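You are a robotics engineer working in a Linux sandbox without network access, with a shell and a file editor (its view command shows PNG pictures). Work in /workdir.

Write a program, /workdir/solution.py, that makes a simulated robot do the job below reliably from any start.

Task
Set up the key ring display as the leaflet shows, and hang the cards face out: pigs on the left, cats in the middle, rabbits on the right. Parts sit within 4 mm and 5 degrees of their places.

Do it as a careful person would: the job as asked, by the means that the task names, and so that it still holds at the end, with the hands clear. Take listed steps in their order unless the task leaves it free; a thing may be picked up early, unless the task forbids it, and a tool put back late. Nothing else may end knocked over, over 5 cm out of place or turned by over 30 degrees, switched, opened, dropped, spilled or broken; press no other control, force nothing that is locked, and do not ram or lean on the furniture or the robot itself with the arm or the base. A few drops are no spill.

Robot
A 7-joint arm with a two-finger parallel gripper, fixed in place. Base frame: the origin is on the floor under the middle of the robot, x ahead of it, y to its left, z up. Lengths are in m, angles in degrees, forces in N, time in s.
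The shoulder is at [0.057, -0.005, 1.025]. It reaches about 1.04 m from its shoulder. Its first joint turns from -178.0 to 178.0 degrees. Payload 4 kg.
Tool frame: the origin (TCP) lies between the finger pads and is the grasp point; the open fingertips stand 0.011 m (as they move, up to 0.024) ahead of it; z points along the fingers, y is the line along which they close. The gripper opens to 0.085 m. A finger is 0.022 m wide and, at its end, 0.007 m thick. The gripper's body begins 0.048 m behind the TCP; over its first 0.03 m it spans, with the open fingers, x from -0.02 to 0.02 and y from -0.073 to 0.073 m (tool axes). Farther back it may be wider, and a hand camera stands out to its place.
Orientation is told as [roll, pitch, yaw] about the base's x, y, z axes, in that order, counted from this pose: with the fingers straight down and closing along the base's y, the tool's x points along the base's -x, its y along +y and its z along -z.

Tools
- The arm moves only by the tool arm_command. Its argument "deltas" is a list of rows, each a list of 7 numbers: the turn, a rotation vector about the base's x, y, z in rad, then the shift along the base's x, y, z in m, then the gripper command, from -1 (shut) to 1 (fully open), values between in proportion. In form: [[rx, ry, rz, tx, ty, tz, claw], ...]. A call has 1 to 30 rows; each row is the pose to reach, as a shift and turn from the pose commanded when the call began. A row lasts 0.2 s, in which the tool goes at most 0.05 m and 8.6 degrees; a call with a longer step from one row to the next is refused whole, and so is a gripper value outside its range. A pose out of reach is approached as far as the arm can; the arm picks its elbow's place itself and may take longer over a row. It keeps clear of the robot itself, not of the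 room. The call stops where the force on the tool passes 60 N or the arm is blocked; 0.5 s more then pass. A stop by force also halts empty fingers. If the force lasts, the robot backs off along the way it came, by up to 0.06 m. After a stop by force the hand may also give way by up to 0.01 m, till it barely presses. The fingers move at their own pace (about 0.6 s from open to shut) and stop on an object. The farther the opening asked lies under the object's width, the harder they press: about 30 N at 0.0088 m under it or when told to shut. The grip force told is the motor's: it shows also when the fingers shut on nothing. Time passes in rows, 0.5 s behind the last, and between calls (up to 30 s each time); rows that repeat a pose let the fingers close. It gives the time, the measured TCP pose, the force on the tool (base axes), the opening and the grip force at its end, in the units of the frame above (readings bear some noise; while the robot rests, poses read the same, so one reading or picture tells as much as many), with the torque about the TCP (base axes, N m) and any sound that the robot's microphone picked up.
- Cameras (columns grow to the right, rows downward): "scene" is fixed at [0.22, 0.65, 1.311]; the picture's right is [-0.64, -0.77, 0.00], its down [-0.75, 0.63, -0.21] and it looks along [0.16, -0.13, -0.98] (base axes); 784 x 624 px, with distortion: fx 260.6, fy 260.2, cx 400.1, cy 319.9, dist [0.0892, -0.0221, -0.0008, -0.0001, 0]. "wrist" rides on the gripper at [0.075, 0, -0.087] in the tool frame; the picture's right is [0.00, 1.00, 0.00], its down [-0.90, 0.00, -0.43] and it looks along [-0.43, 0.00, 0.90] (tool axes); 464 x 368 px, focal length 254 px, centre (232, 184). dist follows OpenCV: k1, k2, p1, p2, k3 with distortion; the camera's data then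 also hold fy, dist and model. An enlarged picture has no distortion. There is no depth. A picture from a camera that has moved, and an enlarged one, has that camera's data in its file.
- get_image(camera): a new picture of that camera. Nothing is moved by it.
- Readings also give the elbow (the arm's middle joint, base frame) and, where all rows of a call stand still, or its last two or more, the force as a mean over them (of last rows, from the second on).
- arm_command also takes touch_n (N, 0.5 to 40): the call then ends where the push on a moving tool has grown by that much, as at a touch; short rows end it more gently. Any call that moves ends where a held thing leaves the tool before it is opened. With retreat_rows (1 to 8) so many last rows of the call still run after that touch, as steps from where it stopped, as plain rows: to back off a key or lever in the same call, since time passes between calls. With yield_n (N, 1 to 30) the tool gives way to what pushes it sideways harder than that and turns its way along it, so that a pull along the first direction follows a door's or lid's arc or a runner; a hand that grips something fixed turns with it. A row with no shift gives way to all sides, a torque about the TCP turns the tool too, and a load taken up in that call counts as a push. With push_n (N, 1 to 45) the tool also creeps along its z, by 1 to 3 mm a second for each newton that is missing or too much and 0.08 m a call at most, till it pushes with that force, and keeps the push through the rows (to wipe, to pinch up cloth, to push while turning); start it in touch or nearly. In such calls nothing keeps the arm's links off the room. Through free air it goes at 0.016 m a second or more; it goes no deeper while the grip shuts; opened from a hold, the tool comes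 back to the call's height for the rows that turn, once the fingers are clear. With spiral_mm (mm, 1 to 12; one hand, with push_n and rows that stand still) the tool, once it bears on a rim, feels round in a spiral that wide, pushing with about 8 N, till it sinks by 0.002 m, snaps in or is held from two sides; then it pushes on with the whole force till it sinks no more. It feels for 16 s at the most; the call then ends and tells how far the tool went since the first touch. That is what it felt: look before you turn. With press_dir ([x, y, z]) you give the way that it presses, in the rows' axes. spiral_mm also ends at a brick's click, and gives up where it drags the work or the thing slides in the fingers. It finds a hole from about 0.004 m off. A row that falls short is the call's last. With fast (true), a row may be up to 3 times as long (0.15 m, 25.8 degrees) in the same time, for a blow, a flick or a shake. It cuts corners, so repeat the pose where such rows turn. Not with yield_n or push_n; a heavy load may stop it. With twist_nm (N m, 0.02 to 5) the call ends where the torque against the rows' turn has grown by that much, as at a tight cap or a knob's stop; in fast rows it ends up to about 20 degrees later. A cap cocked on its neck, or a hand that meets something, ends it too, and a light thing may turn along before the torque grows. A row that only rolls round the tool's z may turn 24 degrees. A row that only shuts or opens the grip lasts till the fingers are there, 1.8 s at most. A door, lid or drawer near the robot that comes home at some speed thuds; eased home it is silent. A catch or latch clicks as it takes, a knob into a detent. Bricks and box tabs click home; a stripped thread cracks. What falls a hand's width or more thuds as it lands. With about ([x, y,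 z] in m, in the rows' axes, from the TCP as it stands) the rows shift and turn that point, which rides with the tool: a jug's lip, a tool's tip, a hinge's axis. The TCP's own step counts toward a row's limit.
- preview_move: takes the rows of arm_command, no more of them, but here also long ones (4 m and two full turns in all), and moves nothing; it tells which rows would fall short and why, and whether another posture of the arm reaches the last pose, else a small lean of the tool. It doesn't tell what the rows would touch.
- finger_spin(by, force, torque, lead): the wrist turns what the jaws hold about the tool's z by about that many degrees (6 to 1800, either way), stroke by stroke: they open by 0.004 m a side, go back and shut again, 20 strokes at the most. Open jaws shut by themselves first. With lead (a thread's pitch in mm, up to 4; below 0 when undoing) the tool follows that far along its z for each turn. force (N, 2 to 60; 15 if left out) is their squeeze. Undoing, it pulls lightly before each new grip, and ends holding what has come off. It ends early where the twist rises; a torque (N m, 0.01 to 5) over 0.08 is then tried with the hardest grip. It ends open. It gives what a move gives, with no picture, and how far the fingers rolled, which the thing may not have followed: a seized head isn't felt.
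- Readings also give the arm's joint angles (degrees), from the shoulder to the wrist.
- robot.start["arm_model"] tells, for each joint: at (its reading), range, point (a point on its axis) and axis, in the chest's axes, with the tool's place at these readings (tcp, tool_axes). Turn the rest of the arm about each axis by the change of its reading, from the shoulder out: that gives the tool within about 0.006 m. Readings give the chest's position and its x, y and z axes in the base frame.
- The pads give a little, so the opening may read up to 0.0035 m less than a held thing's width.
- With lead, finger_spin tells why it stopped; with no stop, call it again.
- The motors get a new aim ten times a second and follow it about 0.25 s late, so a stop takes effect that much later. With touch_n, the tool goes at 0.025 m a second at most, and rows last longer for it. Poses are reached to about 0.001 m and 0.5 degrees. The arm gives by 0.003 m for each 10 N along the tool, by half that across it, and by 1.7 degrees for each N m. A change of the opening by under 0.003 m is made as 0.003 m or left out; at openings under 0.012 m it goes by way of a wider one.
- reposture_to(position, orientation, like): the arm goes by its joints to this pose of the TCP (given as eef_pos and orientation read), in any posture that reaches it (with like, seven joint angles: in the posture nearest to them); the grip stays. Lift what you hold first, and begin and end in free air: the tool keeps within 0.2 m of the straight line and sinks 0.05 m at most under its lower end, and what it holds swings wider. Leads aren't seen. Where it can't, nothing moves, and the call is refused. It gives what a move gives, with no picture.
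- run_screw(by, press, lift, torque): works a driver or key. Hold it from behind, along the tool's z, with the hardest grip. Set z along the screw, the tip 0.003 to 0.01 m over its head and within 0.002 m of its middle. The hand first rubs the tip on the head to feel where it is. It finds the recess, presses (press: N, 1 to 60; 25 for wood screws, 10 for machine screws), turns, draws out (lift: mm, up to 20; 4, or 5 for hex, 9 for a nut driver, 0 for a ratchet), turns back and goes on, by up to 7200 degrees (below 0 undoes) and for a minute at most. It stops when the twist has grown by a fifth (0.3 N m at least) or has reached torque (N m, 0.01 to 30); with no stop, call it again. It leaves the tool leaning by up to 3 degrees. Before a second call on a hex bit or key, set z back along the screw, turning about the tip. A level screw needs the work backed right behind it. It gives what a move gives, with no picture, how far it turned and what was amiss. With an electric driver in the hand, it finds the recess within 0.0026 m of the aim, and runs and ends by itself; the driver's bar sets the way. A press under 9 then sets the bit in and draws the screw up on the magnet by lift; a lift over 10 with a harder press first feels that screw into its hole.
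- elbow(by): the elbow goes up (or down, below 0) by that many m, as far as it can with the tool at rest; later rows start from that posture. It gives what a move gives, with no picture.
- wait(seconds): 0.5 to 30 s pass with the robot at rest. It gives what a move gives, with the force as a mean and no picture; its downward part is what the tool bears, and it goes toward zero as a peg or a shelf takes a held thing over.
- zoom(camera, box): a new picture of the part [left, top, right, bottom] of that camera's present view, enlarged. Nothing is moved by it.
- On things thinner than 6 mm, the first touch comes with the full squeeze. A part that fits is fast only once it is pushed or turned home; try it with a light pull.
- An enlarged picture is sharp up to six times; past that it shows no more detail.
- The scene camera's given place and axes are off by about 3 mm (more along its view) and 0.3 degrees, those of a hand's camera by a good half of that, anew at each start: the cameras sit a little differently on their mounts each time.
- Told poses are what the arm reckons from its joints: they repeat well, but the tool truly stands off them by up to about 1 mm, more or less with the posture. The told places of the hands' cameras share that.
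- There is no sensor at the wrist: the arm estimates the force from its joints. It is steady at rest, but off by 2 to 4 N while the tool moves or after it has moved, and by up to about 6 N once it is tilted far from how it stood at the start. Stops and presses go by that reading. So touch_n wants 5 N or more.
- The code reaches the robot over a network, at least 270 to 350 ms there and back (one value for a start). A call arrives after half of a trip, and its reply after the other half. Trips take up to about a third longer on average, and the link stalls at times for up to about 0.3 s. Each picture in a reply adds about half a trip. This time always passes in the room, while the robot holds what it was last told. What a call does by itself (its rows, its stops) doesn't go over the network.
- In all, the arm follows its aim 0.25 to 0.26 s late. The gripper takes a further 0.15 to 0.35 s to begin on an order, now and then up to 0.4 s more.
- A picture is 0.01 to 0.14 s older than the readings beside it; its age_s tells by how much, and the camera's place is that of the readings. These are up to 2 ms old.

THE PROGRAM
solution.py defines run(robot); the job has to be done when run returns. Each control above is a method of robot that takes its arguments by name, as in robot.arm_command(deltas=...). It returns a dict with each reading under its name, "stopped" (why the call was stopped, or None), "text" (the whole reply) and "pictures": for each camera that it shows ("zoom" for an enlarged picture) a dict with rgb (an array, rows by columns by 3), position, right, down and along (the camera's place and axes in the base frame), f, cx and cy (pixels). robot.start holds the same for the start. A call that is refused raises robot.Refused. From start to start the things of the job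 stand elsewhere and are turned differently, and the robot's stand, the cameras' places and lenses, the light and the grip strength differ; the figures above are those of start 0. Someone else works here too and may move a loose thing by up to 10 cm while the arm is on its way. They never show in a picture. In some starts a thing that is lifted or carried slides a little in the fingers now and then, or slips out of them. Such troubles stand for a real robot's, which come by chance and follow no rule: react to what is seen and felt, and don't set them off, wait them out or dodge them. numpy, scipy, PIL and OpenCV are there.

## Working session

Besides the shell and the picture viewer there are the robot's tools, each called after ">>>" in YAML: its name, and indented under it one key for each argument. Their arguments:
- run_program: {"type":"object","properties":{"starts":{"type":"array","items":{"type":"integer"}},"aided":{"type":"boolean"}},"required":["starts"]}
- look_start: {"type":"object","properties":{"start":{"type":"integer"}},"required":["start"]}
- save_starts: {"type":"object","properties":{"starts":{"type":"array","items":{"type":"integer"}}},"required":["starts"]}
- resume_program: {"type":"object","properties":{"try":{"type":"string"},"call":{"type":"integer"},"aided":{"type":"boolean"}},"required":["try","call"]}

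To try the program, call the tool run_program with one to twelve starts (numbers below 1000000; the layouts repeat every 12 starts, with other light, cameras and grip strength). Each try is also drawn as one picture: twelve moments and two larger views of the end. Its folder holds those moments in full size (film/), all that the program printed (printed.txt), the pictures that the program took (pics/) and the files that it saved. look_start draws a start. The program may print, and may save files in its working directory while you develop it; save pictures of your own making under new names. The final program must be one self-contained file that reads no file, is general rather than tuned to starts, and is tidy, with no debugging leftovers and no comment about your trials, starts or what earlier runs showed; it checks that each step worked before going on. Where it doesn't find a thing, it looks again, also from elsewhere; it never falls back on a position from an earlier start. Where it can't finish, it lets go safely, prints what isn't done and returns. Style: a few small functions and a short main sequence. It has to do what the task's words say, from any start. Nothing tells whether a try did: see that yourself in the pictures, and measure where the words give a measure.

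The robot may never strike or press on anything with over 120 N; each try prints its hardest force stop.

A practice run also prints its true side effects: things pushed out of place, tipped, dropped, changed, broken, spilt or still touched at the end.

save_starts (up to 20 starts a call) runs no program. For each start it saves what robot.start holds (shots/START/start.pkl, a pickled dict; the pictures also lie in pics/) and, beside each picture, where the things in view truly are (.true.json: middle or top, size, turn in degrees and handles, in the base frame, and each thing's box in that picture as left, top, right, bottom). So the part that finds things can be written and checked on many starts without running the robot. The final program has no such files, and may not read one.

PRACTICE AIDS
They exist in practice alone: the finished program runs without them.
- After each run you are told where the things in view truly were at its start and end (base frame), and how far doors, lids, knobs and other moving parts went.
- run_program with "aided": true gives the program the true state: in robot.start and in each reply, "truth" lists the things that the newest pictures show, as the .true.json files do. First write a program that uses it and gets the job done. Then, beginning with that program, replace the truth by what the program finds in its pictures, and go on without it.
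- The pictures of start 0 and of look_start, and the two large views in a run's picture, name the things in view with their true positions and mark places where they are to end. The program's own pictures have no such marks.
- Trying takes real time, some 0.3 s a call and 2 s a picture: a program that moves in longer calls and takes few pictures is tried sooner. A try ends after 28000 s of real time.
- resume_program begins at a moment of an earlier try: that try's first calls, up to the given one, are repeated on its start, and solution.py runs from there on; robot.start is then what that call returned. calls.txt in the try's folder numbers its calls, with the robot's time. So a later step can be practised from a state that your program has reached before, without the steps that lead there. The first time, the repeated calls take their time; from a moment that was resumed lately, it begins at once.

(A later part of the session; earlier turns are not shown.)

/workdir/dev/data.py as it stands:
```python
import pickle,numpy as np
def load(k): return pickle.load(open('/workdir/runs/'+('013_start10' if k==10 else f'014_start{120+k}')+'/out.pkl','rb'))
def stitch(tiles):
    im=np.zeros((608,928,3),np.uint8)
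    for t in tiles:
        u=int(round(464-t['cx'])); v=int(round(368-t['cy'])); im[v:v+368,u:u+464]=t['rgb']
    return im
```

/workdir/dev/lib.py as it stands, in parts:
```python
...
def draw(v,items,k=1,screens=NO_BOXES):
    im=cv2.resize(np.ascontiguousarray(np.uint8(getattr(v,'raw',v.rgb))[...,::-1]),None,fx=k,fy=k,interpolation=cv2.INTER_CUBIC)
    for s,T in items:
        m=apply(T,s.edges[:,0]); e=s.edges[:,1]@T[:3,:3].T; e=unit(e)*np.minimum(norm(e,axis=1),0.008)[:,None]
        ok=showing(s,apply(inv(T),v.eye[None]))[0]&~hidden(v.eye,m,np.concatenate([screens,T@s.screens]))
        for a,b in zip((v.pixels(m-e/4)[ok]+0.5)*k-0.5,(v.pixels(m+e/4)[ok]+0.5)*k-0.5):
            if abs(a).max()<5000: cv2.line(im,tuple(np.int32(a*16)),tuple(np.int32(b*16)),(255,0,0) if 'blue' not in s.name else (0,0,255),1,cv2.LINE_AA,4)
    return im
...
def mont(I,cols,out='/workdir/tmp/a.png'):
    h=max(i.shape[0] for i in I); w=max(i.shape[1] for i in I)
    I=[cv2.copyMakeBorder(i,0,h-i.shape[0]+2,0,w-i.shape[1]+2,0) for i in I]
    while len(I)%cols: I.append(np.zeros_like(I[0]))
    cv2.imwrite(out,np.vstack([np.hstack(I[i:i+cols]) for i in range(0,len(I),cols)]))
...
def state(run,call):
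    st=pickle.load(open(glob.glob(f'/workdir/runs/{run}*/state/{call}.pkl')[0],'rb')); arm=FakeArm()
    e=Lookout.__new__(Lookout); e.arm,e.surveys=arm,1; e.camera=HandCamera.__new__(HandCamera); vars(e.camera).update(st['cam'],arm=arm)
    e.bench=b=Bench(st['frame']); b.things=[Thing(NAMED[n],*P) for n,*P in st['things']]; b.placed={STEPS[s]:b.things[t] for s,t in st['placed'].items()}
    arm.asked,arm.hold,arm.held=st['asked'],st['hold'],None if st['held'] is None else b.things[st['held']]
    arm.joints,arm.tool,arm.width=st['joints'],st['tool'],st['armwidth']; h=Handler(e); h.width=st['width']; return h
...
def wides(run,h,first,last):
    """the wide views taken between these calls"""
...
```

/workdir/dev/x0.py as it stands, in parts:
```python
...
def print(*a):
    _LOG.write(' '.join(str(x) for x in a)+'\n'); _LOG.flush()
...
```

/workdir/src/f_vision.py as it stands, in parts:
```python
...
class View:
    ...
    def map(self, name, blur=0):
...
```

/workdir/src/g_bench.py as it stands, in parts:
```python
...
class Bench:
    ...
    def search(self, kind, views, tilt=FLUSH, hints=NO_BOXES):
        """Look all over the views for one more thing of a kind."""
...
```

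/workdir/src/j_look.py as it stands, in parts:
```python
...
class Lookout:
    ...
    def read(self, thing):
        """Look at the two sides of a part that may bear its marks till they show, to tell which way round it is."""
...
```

```bash
cd /workdir; cat src/e_kit.py; cat dev/lib.py; cat tmp/s1.py
```

```text
# ---------------------------------------------------------------- the kit
# Each part has the axes it will have in the display: x to the right, y to the back, z up.

FRONT = turn(X, 90)
HALF_TURNS = np.array([EYE, turn(X, 180), turn(Y, 180), turn(Z, 180)])
SPINS = turn(Z, np.arange(0.0, 360, 15))
COLUMNS = (-62, 0, 62)


@dataclass(eq=False)
class Kind:
    """A kind of thing: its shape and colour, how many there are, how it can lie, and which turns leave it the same."""
    shape: Shape
    colour: str
    count: int
    lies: list
    alike: np.ndarray = field(default_factory=lambda: EYE[None])
    same: np.ndarray = field(default_factory=lambda: EYE[None])
    least: tuple = (0.45, 0.45, 0.01)


@dataclass(eq=False)
class Thing:
    """A thing at a pose. It is doubtful till its marks have shown which way round it is."""
    kind: Kind
    pose: np.ndarray
    doubtful: bool = False
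    lost: bool = False

    @property
    def boxes(self):
        return self.pose @ self.kind.shape.boxes

    @property
    def corners(self):
        return apply(self.boxes, CORNERS).reshape(-1, 3)

    @property
    def screens(self):
        return self.pose @ self.kind.shape.screens


def plinth():
    shape = Shape("plinth", 12).block(box(280, 114.6, 30), "red wood")
    for x in (-110, 110):
        shape.mark(at(x, 12.5, 15), 30.9, 30.9, weight=4)
    return shape.mark(at(y=-57.5) @ FRONT, 152, 20, "grey")


def post_top():
    shape = Shape("post", 9).line([(14.9, 7.9, 111), (6.2, 7.9, 111), (6.2, -7.9, 111), (14.9, -7.9, 111)], Z, weight=3)
    return shape.mark(at(-4.5, 0, 111), 8.7, 8.7, round=True, weight=3)


def post():
    shape = post_top().block(box(29.8, 29.8, (-109, 111)), "red wood", 2).solid(box(26, 26, (-111, -109)))
    shape.line([(14.9, 7.9, 111), (14.9, 7.9, -87), (14.9, -7.9, -87), (14.9, -7.9, 111)], X)
    return shape.line([(14.9, 7.9, -87), (14.9, -7.9, -87)], X, weight=5)


def with_holes(shape):
    for x in COLUMNS:
        shape.mark(at(x, -7.5, 28) @ FRONT, 8.7, 8.9, "dark", round=True, weight=3)
    return shape


def panel():
    return with_holes(Shape("panel", 10).block(box(206, 15, 84), "pale wood", 3))


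def header():
    return Shape("header", 9).block(box(206, 15, 52), "green", 3)


def finial():
    egg = [(10.6 * np.sin(a), -14.2 * np.cos(a)) for a in np.radians(np.arange(20, 181, 16))]
    shape = Shape("finial", 3).turned([(0, -21), (4, -21), (4, -13)], "").bare(box(50, 50, 50))
    shape.turned(egg, "white", rounded=True).screened(box(12, 12, 16))
    return shape.solid(box(19, 19, (-13, 14)), box(7.6, 7.6, (-21, -13)), screen=False)


def peg():
    profile = [(0, -25), (2.7, -25), (3.94, -23), (3.94, 23), (2.7, 25), (0, 25)]
    return Shape("peg", 4).turned(profile, "dark wood").bare(box(9, 9, (24, 26))).solid(box(7.6, 7.6, 50), screen=False).screened(box(5, 5, 48))


def card(colour):
    shape = Shape(colour + " card", 4).block(box(46, 2.3, 76), colour).solid(box(20, (-13, -1), (-22, -2)))
    shape.mark(at(0, -1.15, -4.5) @ FRONT, 41, 41, "grey").bare(box(26, 9, (-25, 2)))
    for side in (FRONT, inv(FRONT)):
        shape.mark(at(z=26.3) @ side @ at(z=1.15), 12, 12, "-" + colour, round=True, weight=3)
    return shape


def holder(name, size, places, opening, round=False):
    """A block of the kit, with its origin under its middle and slots or holes in its top."""
    shape = Shape(name, 11).block(box(*size[:2], (0, size[2])), "pale wood")
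    shape.colours[shape.spots[:, 1, 2] > 0] = "bright wood"
    for x, y in places:
        shape.mark(at(x, y, size[2]), *opening, round=round)
    return Kind(shape, "bright wood", 1, [EYE], least=(0.4, 0.05, 0.05))


def leaflet():
    sheet = Shape("leaflet", 20).block(box(420, (0, 3), (0, 297)), "white")
    return joined((sheet, turn(X, -30))).solid(box(420, (60, 150), (0, 90)), screen=False)


FLAT = [turn(X, 90), turn(X, -90)]
PLINTH = Kind(plinth(), "red wood", 1, [EYE], HALF_TURNS[::3], least=(0.55, 0.3, 0.01))
POST = Kind(post(), "red wood", 2, [turn(Y, -90), EYE], products(HALF_TURNS[:2], SPINS[::6]), least=(0.55, 0.3, 0.01))
PANEL = Kind(panel(), "pale wood", 2, [EYE, turn(Y, 90), *FLAT], HALF_TURNS, least=(0.45, 0.35, 0.01))
HEADER = Kind(header(), "green", 1, [EYE, turn(Y, 90), *FLAT], HALF_TURNS, least=(0.35, 0.5, 0.01))
FINIAL = Kind(finial(), "white", 2, [EYE, turn(X, 84)], same=SPINS)
PEG = Kind(peg(), "dark wood", 6, [FRONT], same=products(HALF_TURNS[:2], SPINS), least=(0.5, 0.15, 0.01))
CARDS = [Kind(card(colour), colour, 2, FLAT * 2 + list(turn(X, np.array([30.0, 60, 120, -30, -60, -120]))), HALF_TURNS)
         for colour in ("pink", "yellow", "blue")]

RACK_SLOTS = [(0, y) for y in (-55, 0, 55)]
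CARD_SLOTS = list(itertools.product((-80, 0, 80), (-35, 35)))
PEG_HOLES = list(itertools.product((-82.5, -27.5, 27.5, 82.5), (-27.5, 27.5)))
RACK = holder("rack", (230, 150, 20), RACK_SLOTS, (209, 18))
CARD_BLOCK = holder("card block", (230, 110, 18), CARD_SLOTS, (48, 3.4))
PEG_BLOCK = holder("peg block", (210, 100, 20), PEG_HOLES, (9, 9), round=True)
LEAFLET = Kind(leaflet(), "white", 1, [EYE], least=(0.4, 0.35, 0.01))

# The side of a part whose marks tell which way round it is, and their outlines.
MARKS = {POST: (Z, post_top()), PANEL: (-Y, with_holes(Shape("panel", 10))), HEADER: (-Y, None)}
KINDS = [RACK, CARD_BLOCK, PEG_BLOCK, LEAFLET, PLINTH, HEADER, *CARDS, FINIAL, PANEL, POST, PEG]

# How the kit is packed on its board, and where in each holder the parts stand.
PACKING = {RACK: at(-295.6, 73.5), CARD_BLOCK: at(295, 75.7), PEG_BLOCK: at(290.3, -89)}
AHEAD = at(290, 490, 750) @ turn(Z, -45)    # about where the bench is, seen from the robot
WALLS = np.array([box((-900, -540), 2000, (0, 1500)), box(2000, (330, 700), (0, 1500)), box((680, 900), 2000, (0, 1500))])
BOARD, TABLE = box(880, 330, (-9, 0)), box(1400, (-230, 700), (-300, -9))
IN_RACK = products(at(*np.transpose(RACK_SLOTS), 6), HALF_TURNS[::3])
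ON_END = products(at(*np.transpose(RACK_SLOTS), 6), at(x=55, z=103) @ turn(Y, 90), HALF_TURNS)
SLOTS = {PANEL: (RACK, np.concatenate([IN_RACK @ at(z=42), ON_END]), 14), HEADER: (RACK, IN_RACK @ at(z=26), 14),
         PEG: (PEG_BLOCK, at(*np.transpose(PEG_HOLES), 31), 14), FINIAL: (PEG_BLOCK, at(*np.transpose(PEG_HOLES), 32.8), 8.2),
         **{kind: (CARD_BLOCK, products(at(*np.transpose(CARD_SLOTS), 43), HALF_TURNS[::3]), 13) for kind in CARDS}}
LAID_OUT = {**PACKING, POST: at(-290, np.array([-62, -127]), 15) @ turn(Y, -90),
            LEAFLET: products(at(x=np.arange(-400, 401, 20)), at(y=np.arange(190, 331, 14), z=-9), turn(Z, np.arange(-15.0, 16, 5)))}


import sys,glob,json,pickle,time
sys.path.insert(0,'/workdir/dev')
for f in sorted(glob.glob('/workdir/src/*.py')): exec(compile(open(f).read(),f,'exec'))
np.set_printoptions(linewidth=200,suppress=True,precision=2)
def fileview(f,white=np.float32([-0.02,-0.01,4.9]),corr=EYE):
    j=json.load(open(f[:-4]+'.json')); return picview(dict(j,rgb=cv2.imread(f)[...,::-1]),white,corr)
def picview(j,white=np.float32([-0.02,-0.01,4.9]),corr=EYE):
    C=facing(j['along'],j['right'],j['position'])@corr
    v=View(j['rgb'],C,j['f'],np.array([j['cx'],j['cy']])-0.5,white); v.raw=j['rgb']; return v
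def draw(v,items,k=1,screens=NO_BOXES):
    im=cv2.resize(np.ascontiguousarray(np.uint8(getattr(v,'raw',v.rgb))[...,::-1]),None,fx=k,fy=k,interpolation=cv2.INTER_CUBIC)
    for s,T in items:
        m=apply(T,s.edges[:,0]); e=s.edges[:,1]@T[:3,:3].T; e=unit(e)*np.minimum(norm(e,axis=1),0.008)[:,None]
        ok=showing(s,apply(inv(T),v.eye[None]))[0]&~hidden(v.eye,m,np.concatenate([screens,T@s.screens]))
        for a,b in zip((v.pixels(m-e/4)[ok]+0.5)*k-0.5,(v.pixels(m+e/4)[ok]+0.5)*k-0.5):
            if abs(a).max()<5000: cv2.line(im,tuple(np.int32(a*16)),tuple(np.int32(b*16)),(255,0,0) if 'blue' not in s.name else (0,0,255),1,cv2.LINE_AA,4)
    return im
def rect(v,T,xr,yr,n=460):
    """plane z=0 of T, mm ranges, with ticks"""
    s=max(xr[1]-xr[0],yr[1]-yr[0])/n
    x,y=np.meshgrid(xr[0]+s*np.arange(n),yr[1]-s*np.arange(n))
    p=v.pixels(apply(T,np.stack([x,y,0*x],-1).reshape(-1,3)*MM)).reshape(n,n,2)
    im=cv2.remap(np.ascontiguousarray(v.raw[...,::-1]),np.float32(p),None,cv2.INTER_CUBIC)
    g=[t for t in (2,5,10,20,50) if t/s>=36][0]
    for t in np.arange(-400,400,g):
        u=int(round((t-xr[0])/s)); w=int(round((yr[1]-t)/s))
        if 0<=u<n: im[::3,u]=(255,0,0); cv2.putText(im,str(t),(u+1,10),0,0.35,(255,255,0),1)
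        if 0<=w<n: im[w,::3]=(255,0,0); cv2.putText(im,str(t),(1,w-1),0,0.35,(255,255,0),1)
    return im
def mont(I,cols,out='/workdir/tmp/a.png'):
    h=max(i.shape[0] for i in I); w=max(i.shape[1] for i in I)
    I=[cv2.copyMakeBorder(i,0,h-i.shape[0]+2,0,w-i.shape[1]+2,0) for i in I]
    while len(I)%cols: I.append(np.zeros_like(I[0]))
    cv2.imwrite(out,np.vstack([np.hstack(I[i:i+cols]) for i in range(0,len(I),cols)]))
from data import load,stitch
def toolof(r): return pose(Rotation.from_euler("xyz", r["orientation"], degrees=True).as_matrix()@FLIP,r['eef_pos'])
def pads_(width,a=1.5,b=6.6,c=3.3):
    s=Shape('pads',1.5); w=width/2/MM; tip=fingertip(width)/MM-c
    for g in (-1,1):
        s.line([(11,g*(w+a),tip-32),(11,g*(w+a),tip-2)],X).line([(11,g*w,tip),(11,g*(w+b-0.5),tip)],X,weight=3).line([(11,g*(w+b),tip-2),(11,g*(w+b),tip-32)],X)
        s.face(np.array([11,g*(w+4),tip-16])*MM,Y*2*MM,Z*15*MM,'grey')
    return s
def calib(o,**k):
    tl=[t for ts,r in o['survey'] for t in ts[::2]]; white=np.float32(np.median(np.concatenate([tones(t['rgb'])[::4,::4].reshape(-1,3) for t in tl]),0)+WHITE_FROM_BENCH)
    ts,r=o['fing'][0]; T=toolof(r); V=[picview(t,white) for t in ts]; s=pads_(r['width'],**k); sp=leeway(0.01,0.01,3,3)
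    P=climb(s,np.array([T]*3),V,sp); P=P[0][P[1].argmax()]; P=refine(s,P,T,V,sp)
    return white,shift(-origin(inv(T)@P)@LENS[:3,:3])
LOGS=[]
LENS = facing([-0.43, 0, 0.903], Y, [0.075, 0, -0.087])
def FITLOG(kind,start,best,views,shares,ok,axes): LOGS.append((kind and kind.shape.name,shares,ok))
NAMED={q.shape.name:q for q in [LEAFLET,PLINTH,HEADER,*CARDS,FINIAL,PANEL,POST,PEG,*PACKING]}
def benchof(k):
    th,F=pickle.load(open(f'/workdir/tmp/bench{k}.pkl','rb')); B=Bench(F); B.things=[Thing(NAMED[n],P) for n,P in th]; return B
def LOG(*a): LOGS.append(a)
def stitched(tiles,white,corr):
    im=np.float32(tiles[0]['rgb']); W=np.zeros((608,928,3),np.float32); N=np.zeros((608,928,1),np.float32)
    ramp=np.minimum(np.minimum(np.arange(368)+1,368-np.arange(368)),120)[:,None,None]
    for t in tiles:
        u=int(round(464-t['cx'])); v=int(round(368-t['cy'])); W[v:v+368,u:u+464]+=t['rgb']*ramp; N[v:v+368,u:u+464]+=ramp
    return picview(dict(tiles[0],rgb=W/N),white,corr)
def survey_views(o):
    white,corr=calib(o); V=[]
    for tiles,r in o['survey']:
        v=stitched(tiles,white,corr); v.screen(toolof(r)@hand_boxes(0.085)[:7]); V.append(v)
    return V
def plan_view(B,extra=[]):
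    im=np.full((230,400,3),255,np.uint8)
    def px(p): q=apply(inv(B.frame),p)[:,:2]/MM; return np.int32(np.stack([q[:,0]*0.38+200,140-q[:,1]*0.38],1))
    col={'pink':(180,120,255),'yellow':(0,200,255),'blue':(255,120,0),'green':(0,160,0),'white':(0,0,0),'red wood':(40,70,160)}
    for b,c in [(B.frame@BOARD,(200,200,200))]+[(b,col.get(t.kind.colour,(120,170,190))) for t in B.things for b in t.boxes]+extra:
        cv2.polylines(im,[cv2.convexHull(px(apply(b,CORNERS)))],True,c,1)
    P=B.one(PLINTH).pose; cv2.line(im,*px(apply(P,np.array([[-.08,-.052,0],[.08,-.052,0]]))).tolist(),(0,0,255),2)
    return im
class FakeArm(Arm):
    def __init__(self): pass
def state(run,call):
    st=pickle.load(open(glob.glob(f'/workdir/runs/{run}*/state/{call}.pkl')[0],'rb')); arm=FakeArm()
    e=Lookout.__new__(Lookout); e.arm,e.surveys=arm,1; e.camera=HandCamera.__new__(HandCamera); vars(e.camera).update(st['cam'],arm=arm)
    e.bench=b=Bench(st['frame']); b.things=[Thing(NAMED[n],*P) for n,*P in st['things']]; b.placed={STEPS[s]:b.things[t] for s,t in st['placed'].items()}
    arm.asked,arm.hold,arm.held=st['asked'],st['hold'],None if st['held'] is None else b.things[st['held']]
    arm.joints,arm.tool,arm.width=st['joints'],st['tool'],st['armwidth']; h=Handler(e); h.width=st['width']; return h
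def fitdata(run,n):
    name,start,best,axes,vs=pickle.load(open(sorted(glob.glob(f'/workdir/runs/{run}*/fits/{n}.pkl'))[0],'rb')); V=[]
    for png,C,f,c,w,scr in vs:
        v=View(cv2.imdecode(png,1),C,f,c,w); v.raw=cv2.imdecode(png,1); v.screen(scr); v.scr=scr; V.append(v)
    return NAMED[name],start,best,axes,V
def bf(B,T): L=inv(B.frame)@T; return '%s x%s z%s'%((origin(L)/MM).round(1),L[:3,0],L[:3,2])
def same_cam(v,ref,xr,yr):
    """v resampled into ref's intrinsics (same camera pose assumed), cropped"""
    x,y=np.meshgrid(np.arange(*xr),np.arange(*yr)); p=(np.stack([x,y],-1)-ref.centre)/ref.f*v.f+v.centre
    return cv2.remap(np.ascontiguousarray(v.raw[...,::-1]),np.float32(p),None,cv2.INTER_CUBIC)
def toolat(run,call):
    import re
    for l in open(glob.glob(f'/workdir/runs/{run}*/moves.txt')[0]):
        if l.split()[0]==str(call):
            a=[np.array(x.split(),float) for x in re.findall(r'\[([^\]]*)\]',l.split(' q ')[0])]
            return toolof(dict(eef_pos=a[-2]*MM,orientation=a[-1]))
def wides(run,h,first,last):
    """the wide views taken between these calls"""
    import os
    d=sorted(glob.glob(f'/workdir/runs/{run}*'))[0]; zs=[int(l.split()[0]) for l in open(d+'/calls.txt') if 'zoom' in l]
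    fs=sorted(glob.glob(d+'/pics/*zoom.json'),key=lambda f:int(os.path.basename(f).split('_')[0])); F=dict(zip(zs[-len(fs):],fs)); V=[]
    for c in F:
        if first<=c<=last and c-1 not in F and all(c+k in F for k in range(4)):
            P=[dict(json.load(open(F[c+k])),rgb=cv2.imread(F[c+k][:-5]+'.png')[...,::-1]) for k in range(4)]
            if len({p['f'] for p in P})==1:
                it=iter(P); h.camera.zoom=lambda *a: next(it); p=h.camera.wide_picture(); v=h.camera.view(p,h.arm.screens()); v.raw=np.uint8(p['rgb']); V.append(v)
    return V
exec(open('/workdir/dev/lib.py').read())
h=state('059_start33',251); V=wides('059_start33',h,211,245); print(len(V))
I=[cv2.resize(draw(v,[]),None,fx=.7,fy=.7,interpolation=cv2.INTER_AREA) for v in V]+[cv2.resize(cv2.cvtColor(np.uint8((v.map('pale wood')+0.6)*159),cv2.COLOR_GRAY2BGR),None,fx=.7,fy=.7,interpolation=cv2.INTER_AREA) for v in V]
mont(I,len(V))
```

```bash
cd /workdir; export OMP_NUM_THREADS=1 OPENBLAS_NUM_THREADS=1; cat src/d_shapes.py | sed -n 1,107p | grep -n "def \|\"\"\"" | head -50; for s in 13 15 16 17 19 22 23 33; do ls runs/058_start$s/state | sort -n | head -3 | tr '\n' ' '; grep -c zoom runs/058_start$s/calls.txt; done
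```

```text
4:    """What a thing looks like and the room it takes, built up from pieces given in mm."""
6:    def __init__(self, name, grain):
14:    def edge(self, first, last, left, right, rounded=False, weight=1):
20:    def paint(self, middles, areas, colour):
24:    def face(self, middle, u, v, colour, weight=1):
25:        """Paint the rectangle middle +- u +- v, which faces along u x v."""
30:    def solid(self, *boxes, screen=True):
34:    def screened(self, *boxes):
38:    def bare(self, region):
39:        """Take the paint off within a box."""
44:    def block(self, body, colour, ends=1):
45:        """A box, whose short edges count ends times."""
55:    def line(self, points, normal, weight=1):
61:    def mark(self, place, width, height, colour=None, round=False, weight=1):
62:        """An outline in the xy plane of place, such as a label or the rim of a hole, and the colour within it."""
72:    def turned(self, profile, colour, rounded=False):
73:        """A body turned about z; its profile lists radius and height from the bottom up."""
77:        def around(point, degrees):
94:def joined(*pieces):
95:    """One shape out of (shape, pose) pairs."""
20.pkl 31.pkl 42.pkl 516
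19.pkl 29.pkl 53.pkl 393
26.pkl 37.pkl 47.pkl 527
20.pkl 30.pkl 41.pkl 510
21.pkl 31.pkl 51.pkl 296
20.pkl 24.pkl 34.pkl 391
20.pkl 41.pkl 51.pkl 385
13.pkl 26.pkl 29.pkl 257
```

```bash
cd /workdir; export OMP_NUM_THREADS=1 OPENBLAS_NUM_THREADS=1; sed -n 14,54p src/d_shapes.py; cat > tmp/s3.py <<'E'
exec(open('/workdir/dev/lib.py').read())
import os
D={}
for s in (13,15,16,17,19,22,23,33):
    run=f'058_start{s}'; c=min(int(f[:-4]) for f in os.listdir(f'/workdir/runs/{run}/state'))
    h=state(run,c); V=wides(run,h,0,c); D[s]=(h,V)
I=[]
for s in (13,17,22,33):
    h,V=D[s]; v=V[2]; hue,sat,light,_=v.features; red=sat*np.cos(np.radians(hue))
    g=lambda m: cv2.cvtColor(np.uint8(np.clip(m,0,1)*255),cv2.COLOR_GRAY2BGR)
    r=lambda im: cv2.resize(im,None,fx=.42,fy=.42,interpolation=cv2.INTER_AREA)
    new=np.minimum(np.minimum((red-0.22)/0.02,(hue+55)/3),(-25-hue)/3)
    I+=[r(draw(v,[])),r(g((v.map('red wood')+.6)/1.6)),r(g((np.clip(new,-.6,1)+.6)/1.6)),r(g((v.map('bright wood')+.6)/1.6))]
mont(I,4)
E
python tmp/s3.py
```

```text
    def edge(self, first, last, left, right, rounded=False, weight=1):
        count = int(np.ceil(norm(last - first) / self.grain))
        step = (last - first) / count
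        rows = [[first + (i + 0.5) * step, weight * step, left, right] for i in range(count)]
        self.edges, self.rounded = np.concatenate([self.edges, rows]), np.append(self.rounded, [rounded] * count)

    def paint(self, middles, areas, colour):
        self.spots = np.concatenate([self.spots, np.stack(np.broadcast_arrays(middles, areas), 1)])
        self.colours = np.append(self.colours, [colour] * len(middles))

    def face(self, middle, u, v, colour, weight=1):
        """Paint the rectangle middle +- u +- v, which faces along u x v."""
        counts = [int(np.ceil(norm(side) / self.grain)) for side in (u, v)]
        grid = np.array(list(itertools.product(*[(2 * np.arange(n) + 1) / n - 1 for n in counts])))
        self.paint(middle + grid @ np.array([u, v]), 4 * weight * np.cross(u, v) / len(grid), colour)

    def solid(self, *boxes, screen=True):
        self.boxes = np.concatenate([self.boxes, boxes])
        return self.screened(*boxes) if screen else self

    def screened(self, *boxes):
        self.screens = np.concatenate([self.screens, boxes])
        return self

    def bare(self, region):
        """Take the paint off within a box."""
        kept = np.abs(apply(inv(region), self.spots[:, 0])).max(1) > 1
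        self.spots, self.colours = self.spots[kept], self.colours[kept]
        return self

    def block(self, body, colour, ends=1):
        """A box, whose short edges count ends times."""
        middle, sides = origin(body), body[:3, :3].T
        for u, v, w in (np.roll(sides, k, 0) for k in range(3)):
            for s, t in itertools.product((-1, 1), repeat=2):
                self.edge(middle + s * v + t * w - u, middle + s * v + t * w + u, unit(s * v), unit(t * w),
                          weight=ends if norm(u) < 0.016 else 1)
            for s in (-1, 1):
                self.face(middle + s * w, s * u, v, colour)
        return self.solid(body)
Traceback (most recent call last):
  File "/workdir/tmp/s3.py", line 9, in <module>
    h,V=D[s]; v=V[2]; hue,sat,light,_=v.features; red=sat*np.cos(np.radians(hue))
                ~^^^
IndexError: list index out of range
```

```bash
cd /workdir; export OMP_NUM_THREADS=1 OPENBLAS_NUM_THREADS=1; sed -i 's/h,V=D\[s\]; v=V\[2\]/h,V=D[s]; print(s,len(V)); v=V[-1]/' tmp/s3.py; python tmp/s3.py
```

```text
13 3
17 3
22 3
33 2
```

View /workdir/tmp/a.png

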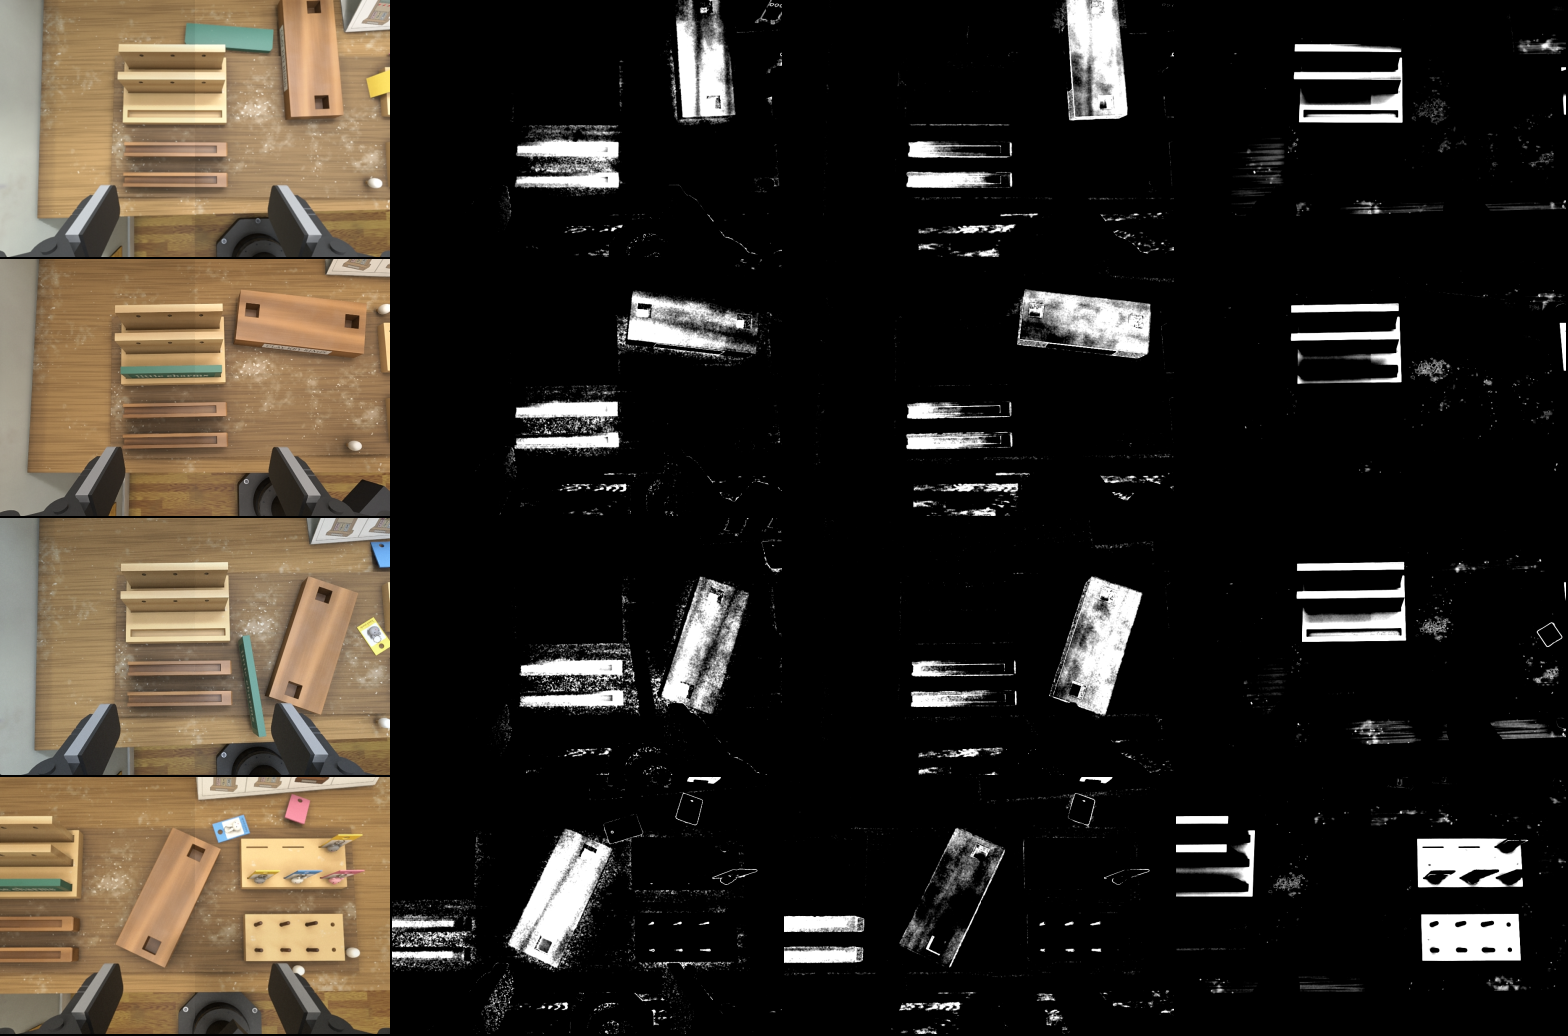

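```bash
cd /workdir; export OMP_NUM_THREADS=1 OPENBLAS_NUM_THREADS=1; cat > tmp/s3.py <<'E'
exec(open('/workdir/dev/lib.py').read())
import os
VV=[]
for s in (13,22,33):
    run=f'058_start{s}'; c=min(int(f[:-4]) for f in os.listdir(f'/workdir/runs/{run}/state'))
    h=state(run,c); VV.append(wides(run,h,0,c)[-1])
h=state('059_start33',251); VV+=wides('059_start33',h,211,245)[1:3]
I=[]
for v in VV:
    hue,sat,light,_=v.features
    g=lambda m: cv2.cvtColor(np.uint8((np.clip(m,-.6,1)+.6)/1.6*255),cv2.COLOR_GRAY2BGR)
    r=lambda im: cv2.resize(im,None,fx=.36,fy=.36,interpolation=cv2.INTER_AREA)
    new=lambda k,t: np.minimum(np.minimum((hue+k*np.clip(light,-.5,.2)-t)/3,(-25-hue)/3),(sat-.17)/.04)
    I+=[r(draw(v,[])),r(g(v.map('red wood'))),r(g(new(10,-52))),r(g(new(18,-53)))]
mont(I,4)
E
python tmp/s3.py
```

```text
(no output)
```

View /workdir/tmp/a.png

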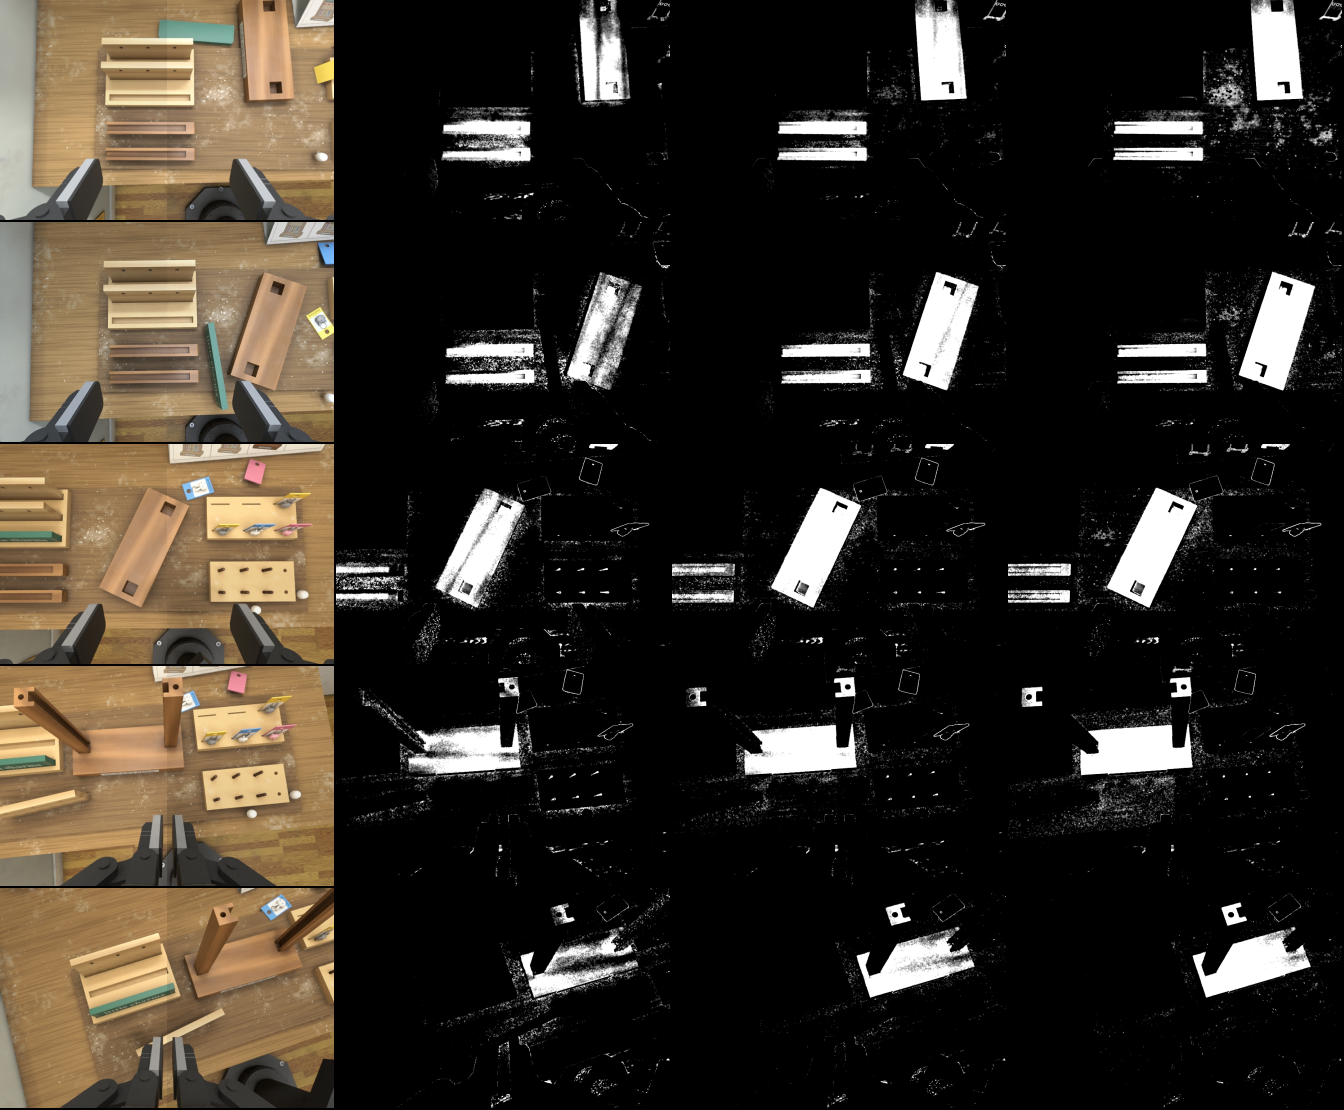

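```bash
cd /workdir; grep -h "fit#" runs/058_start15/log.txt | sed -n '40,44p' | cut -c1-200; cat > tmp/es.py <<'E'
import re,glob,sys,numpy as np,collections
D=collections.defaultdict(list)
for f in glob.glob(f'/workdir/runs/{sys.argv[1]}*/log.txt'):
    for l in open(f):
        m=re.search(r'fit#\d+ ([a-z ]+?) (ok|NO|True|False)?\s*\[([^\]]*)\]',l)
        if m:
            v=np.array(m[3].split(),float)
            if len(v)==3: D[m[1]].append(v)
for k,v in D.items():
    v=np.array(v); print(k,len(v),'edges',np.percentile(v[:,0],[2,10,25,50,90]).round(2),'colour',np.percentile(v[:,1],[2,10,50]).round(2))
E
python tmp/es.py 058
```

```text
156 361s fit#40 plinth [0.93 0.54] [0.2 0.1 -0.1] [-0.3 0.4 -0.3] ERR [1.1 -0.1 -1.2]
157 362s fit#41 post [0.8 0.05] [-0.2 -0.2 0.1] [-0.6 0.4 0.6] ERR [1 -0.3 -1]
162 378s fit#42 panel [0.9 1] [0 0 0] [-0.3 -0.3 -0.5] ERR [0 0.3 -0.1]
164 379s fit#43 panel [0.88 0.95] [-0.1 -0.1 0] [0 -0.2 0.1] ERR [0.2 0.2 0]
169 387s fit#44 panel [0.92 0.89] [0 0 0.2] [-0.1 0 0.5] ERR [0.7 0.1 -1.1]
```

```bash
cd /workdir; sed -i 's/if len(v)==3/if len(v)==2/' tmp/es.py; python tmp/es.py 058; python tmp/es.py 059; grep -n "examine" -A8 runs/059_start33/log.txt | cut -c1-130 | head -70
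```

```text
pads 8 edges [0.96 0.97 0.97 0.98 0.98] colour [1. 1. 1.]
plinth 634 edges [0.68 0.72 0.76 0.8  0.91] colour [0.28 0.37 0.59]
post 346 edges [0.41 0.58 0.72 0.77 0.87] colour [0.   0.04 0.43]
panel 241 edges [0.48 0.71 0.75 0.83 0.93] colour [0.25 0.49 0.89]
header 156 edges [0.28 0.59 0.78 0.87 0.94] colour [0.14 0.88 0.99]
finial 202 edges [0.52 0.6  0.73 0.81 0.94] colour [0.55 0.63 0.85]
peg block 38 edges [0.86 0.88 0.89 0.9  0.92] colour [0.73 0.83 0.96]
peg 606 edges [0.24 0.38 0.51 0.59 0.85] colour [-0.6   0.2   0.84]
pink card 176 edges [0.56 0.65 0.87 0.9  0.95] colour [0.49 0.66 1.  ]
yellow card 154 edges [0.33 0.68 0.88 0.9  0.94] colour [0.55 0.74 1.  ]
blue card 109 edges [0.82 0.88 0.9  0.92 0.95] colour [0.85 0.9  1.  ]
plinth 13 edges [0.78 0.79 0.84 0.86 0.88] colour [0.18 0.21 0.33]
post 12 edges [0.84 0.86 0.87 0.88 0.9 ] colour [0.   0.   0.02]
panel 101 edges [0.22 0.33 0.49 0.69 0.93] colour [0.66 0.91 1.  ]
blue card 2 edges [0.88 0.88 0.88 0.88 0.88] colour [1. 1. 1.]
9:251 73s examine panel[278 56 30] x[-1 0 0] z[0 -1 0] -> panel[282 88 9] x[1 0 0] z[0 1 0] ERR [497.2 179.4 -32.6]
10-251 73s missing [] undone [3, 4, 5, 6, 7, 8, 9, 10, 11, 12, 13, 14, 15, 16, 17, 18, 19]
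11-251 73s carry_out step3 panel
12-251 73s read panel[282 88 9] x[1 0 0] z[0 1 0]
13-254 78s fit#8 panel [0.47 1] [0.1 0.1 0] [0.6 -0.6 0.8] ERR [498 179.3 -31.8]
14-254 78s fit#9 panel [0.47 1] [0.1 0.1 0] [0.5 -0.6 0.8] ERR [498 179.3 -31.8]
15-254 78s fit#10 panel [0.56 1] [4.5 0.3 0.5] [5.1 -5.2 10.8] ERR [503 178.9 -21.9]
16-254 78s fit#11 panel [0.57 1] [6.5 -1.9 4.1] [7.3 -2.3 7.9] ERR [503.3 178.9 -21.6]
17-254 79s pick panel[-295 128 49] x[1 0 0] z[0 0 1] grip15@[26 0 23] z[-0.6 0 -0.8] x[0.8 0 -0.6] 
--
50:314 215s examine panel[-194 -120 7] x[-0.9 -0.4 0] z[-0.4 0.9 0] -> panel[-194 -120 8] x[0.9 0.4 0] z[0.4 -0.9 0] ERR [0.4 -0.4
51-314 215s missing [] undone [3, 4, 5, 6, 7, 8, 9, 10, 11, 12, 13, 14, 15, 16, 17, 18, 19]
52-314 215s carry_out step3 panel
53-314 215s read panel[283 88 10] x[1 0 0] z[0 -1 0]
54-317 219s fit#33 panel [0.64 0.98] [0 -0.1 0] [-0.5 -0.2 -0.2] ERR [477 207.6 3]
55-317 219s fit#34 panel [0.64 0.98] [0 -0.1 0] [-0.6 -0.2 -0.1] ERR [477 207.6 3]
56-317 220s fit#35 panel [0.8 1] [-0.3 -1.3 -1.5] [2.1 -2.8 12.6] ERR [481.1 204.3 13.2]
57-317 220s fit#36 panel [0.81 1] [5 2.1 0.6] [-8.6 -2.3 14.3] ERR [481.4 204.2 13.7]
58-317 220s read panel[-194 -120 8] x[0.9 0.4 0] z[0.4 -0.9 0]
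--
64:336 265s examine panel[226 104 21] x[1 0 0] z[0 -1 0] -> panel[282 88 18] x[-1 0 -0.1] z[0 1 0] ERR [476.8 208.1 11.2]
65-336 265s read panel[-194 -120 7] x[0.9 0.4 0] z[0.4 -0.9 0]
66-341 272s fit#40 panel [0.96 1] [0 0.1 0] [-0.1 -0.3 -0.5] ERR [0.7 -0.7 -0.4]
67-341 272s read panel[282 88 18] x[-1 0 -0.1] z[0 1 0]
68-345 278s fit#41 panel [0.7 0.98] [0.8 -0.6 -0.1] [-0.4 -0.3 -0.5] ERR [476.7 207.5 10.6]
69-345 278s fit#42 panel [0.69 0.98] [0.9 -0.5 -0.1] [-0.4 -0.4 -0.4] ERR [476.8 207.5 10.8]
70-345 278s fit#43 panel [0.78 1] [2.9 3.3 2.8] [-2.2 -0.2 5.1] ERR [480.2 206.7 16.6]
71-345 278s fit#44 panel [0.78 1] [6.3 6.8 -2.2] [-1.5 -8.2 7.6] ERR [480.3 206.7 16.7]
72-345 279s free step3 panel[-1 45 71] x[1 0 0] z[0 0 1]
--
78:357 311s examine panel[-172 -135 7] x[0.9 0.4 0] z[0.4 -0.9 0] -> panel[-160 -143 6] x[-0.9 -0.4 0] z[-0.4 0.9 0] ERR [-0.2 -0.
79-357 311s read panel[282 88 18] x[-1 0 -0.1] z[0 1 0]
80-360 317s fit#47 panel [0.73 0.98] [0 0.3 0.2] [0.4 0.2 0.3] ERR [442 230.9 10.9]
81-360 317s fit#48 panel [0.78 1] [1.9 4.2 0.5] [1.4 -1.6 5.2] ERR [443.9 230.4 15.8]
82-360 317s read panel[-160 -143 6] x[-0.9 -0.4 0] z[-0.4 0.9 0]
83-364 323s fit#49 panel [0.7 1] [-0.4 0.1 -0.1] [0.4 0.5 0.7] ERR [-0.3 -0.1 0.1]
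84-364 323s fit#50 panel [0.7 1] [-0.4 0.1 -0.1] [0.4 0.5 0.7] ERR [-0.3 -0.1 0.1]
85-364 323s fit#51 panel [0.7 1] [-1.1 1.8 -0.6] [1.1 0.9 2.9] ERR [0.2 -0.4 -1.1]
86-364 323s fit#52 panel [0.7 1] [1.7 -6.2 0.9] [10.3 1.3 -0.9] ERR [-0.2 -0.3 -0.4]
--
91:375 359s examine panel[238 108 23] x[-1 0 0] z[0 1 0] -> panel[258 98 9] x[-1 0 0] z[0 1 0] ERR [418.1 239.5 1.7]
92-375 359s read panel[-160 -143 7] x[-0.9 -0.4 0] z[-0.4 0.9 0]
93-378 364s fit#55 panel [0.93 1] [-0.1 0.1 0] [-0.2 0 -0.1] ERR [0.3 -1 0]
94-378 364s read panel[258 98 9] x[-1 0 0] z[0 1 0]
95-383 370s fit#56 panel [0.63 0.98] [0 0 0] [0.1 0 0.1] ERR [418.2 239.6 1.8]
96-383 370s fit#57 panel [0.62 0.98] [0 0 0] [0.1 0 0] ERR [418.2 239.6 1.8]
97-383 370s fit#58 panel [0.71 0.96] [0.9 4.4 0.9] [7.7 -0.3 9.7] ERR [423 239 11.2]
98-383 370s fit#59 panel [0.71 0.98] [1.1 7.8 -3.7] [-10.6 -9.2 3.2] ERR [422.8 239.2 8.1]
99-383 371s free step3 panel[-1 45 71] x[1 0 0] z[0 0 1]
--
105:396 409s examine panel[-143 -146 7] x[-0.9 -0.4 0] z[-0.4 0.9 0] -> panel[-131 -147 7] x[-0.9 -0.4 0] z[-0.4 0.9 0] ERR [0 -0.
106-396 409s read panel[258 98 9] x[-1 0 0] z[0 1 0]
107-400 416s fit#62 panel [0.68 0.98] [0 0 0] [0.1 0.2 0.2] ERR [389.1 244.5 2]
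108-400 416s fit#63 panel [0.68 0.98] [0 0 0] [0.1 0.2 0.1] ERR [389 244.5 1.9]
109-400 416s fit#64 panel [0.69 0.98] [1.9 0.9 1.5] [-0.9 -1 -1] ERR [389.1 244.4 2.6]
110-400 416s fit#65 panel [0.8 0.98] [7.1 -1.4 -7.1] [0.1 -1.2 6.6] ERR [393.2 243.6 13.5]
111-400 416s read panel[-131 -147 7] x[-0.9 -0.4 0] z[-0.4 0.9 0]
112-404 421s fit#66 panel [0.82 1] [-0.4 0.2 0] [0.1 0 0.3] ERR [0.1 -0.6 0.1]
113-404 421s free step3 panel[-1 45 71] x[1 0 0] z[0 0 1]
--
120:415 455s examine panel[-77 -145 7] x[-0.9 -0.4 0] z[-0.4 0.9 0] -> panel[-45 -145 7] x[1 0.3 0] z[0.3 -1 0] ERR [0.7 -0.1 -0.2
121-415 455s read panel[258 98 9] x[-1 0 0] z[0 1 0]
122-419 468s fit#69 panel [0.54 0.93] [0.1 -0.2 0] [0 -0.5 1.1] ERR [303.9 242.6 3.1]
123-419 468s fit#70 panel [0.54 0.93] [0.1 -0.2 0] [0 -0.5 1.1] ERR [303.9 242.6 3.2]
124-419 468s fit#71 panel [0.56 0.93] [-1.2 -1.5 -1.5] [3.3 -4.4 3.9] ERR [305 241.4 5.3]
125-419 468s fit#72 panel [0.58 0.96] [-2.3 3.2 -2.7] [-6.5 -1.9 6.3] ERR [306.5 240.3 7.9]
126-419 468s read panel[-45 -145 7] x[1 0.3 0] z[0.3 -1 0]
127-423 481s fit#73 panel [0.93 1] [-0.5 0 0] [-0.1 0.3 -0.1] ERR [0.4 -0.1 -0.3]
128-423 482s free step3 panel[-1 45 71] x[1 0 0] z[0 0 1]
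--
```

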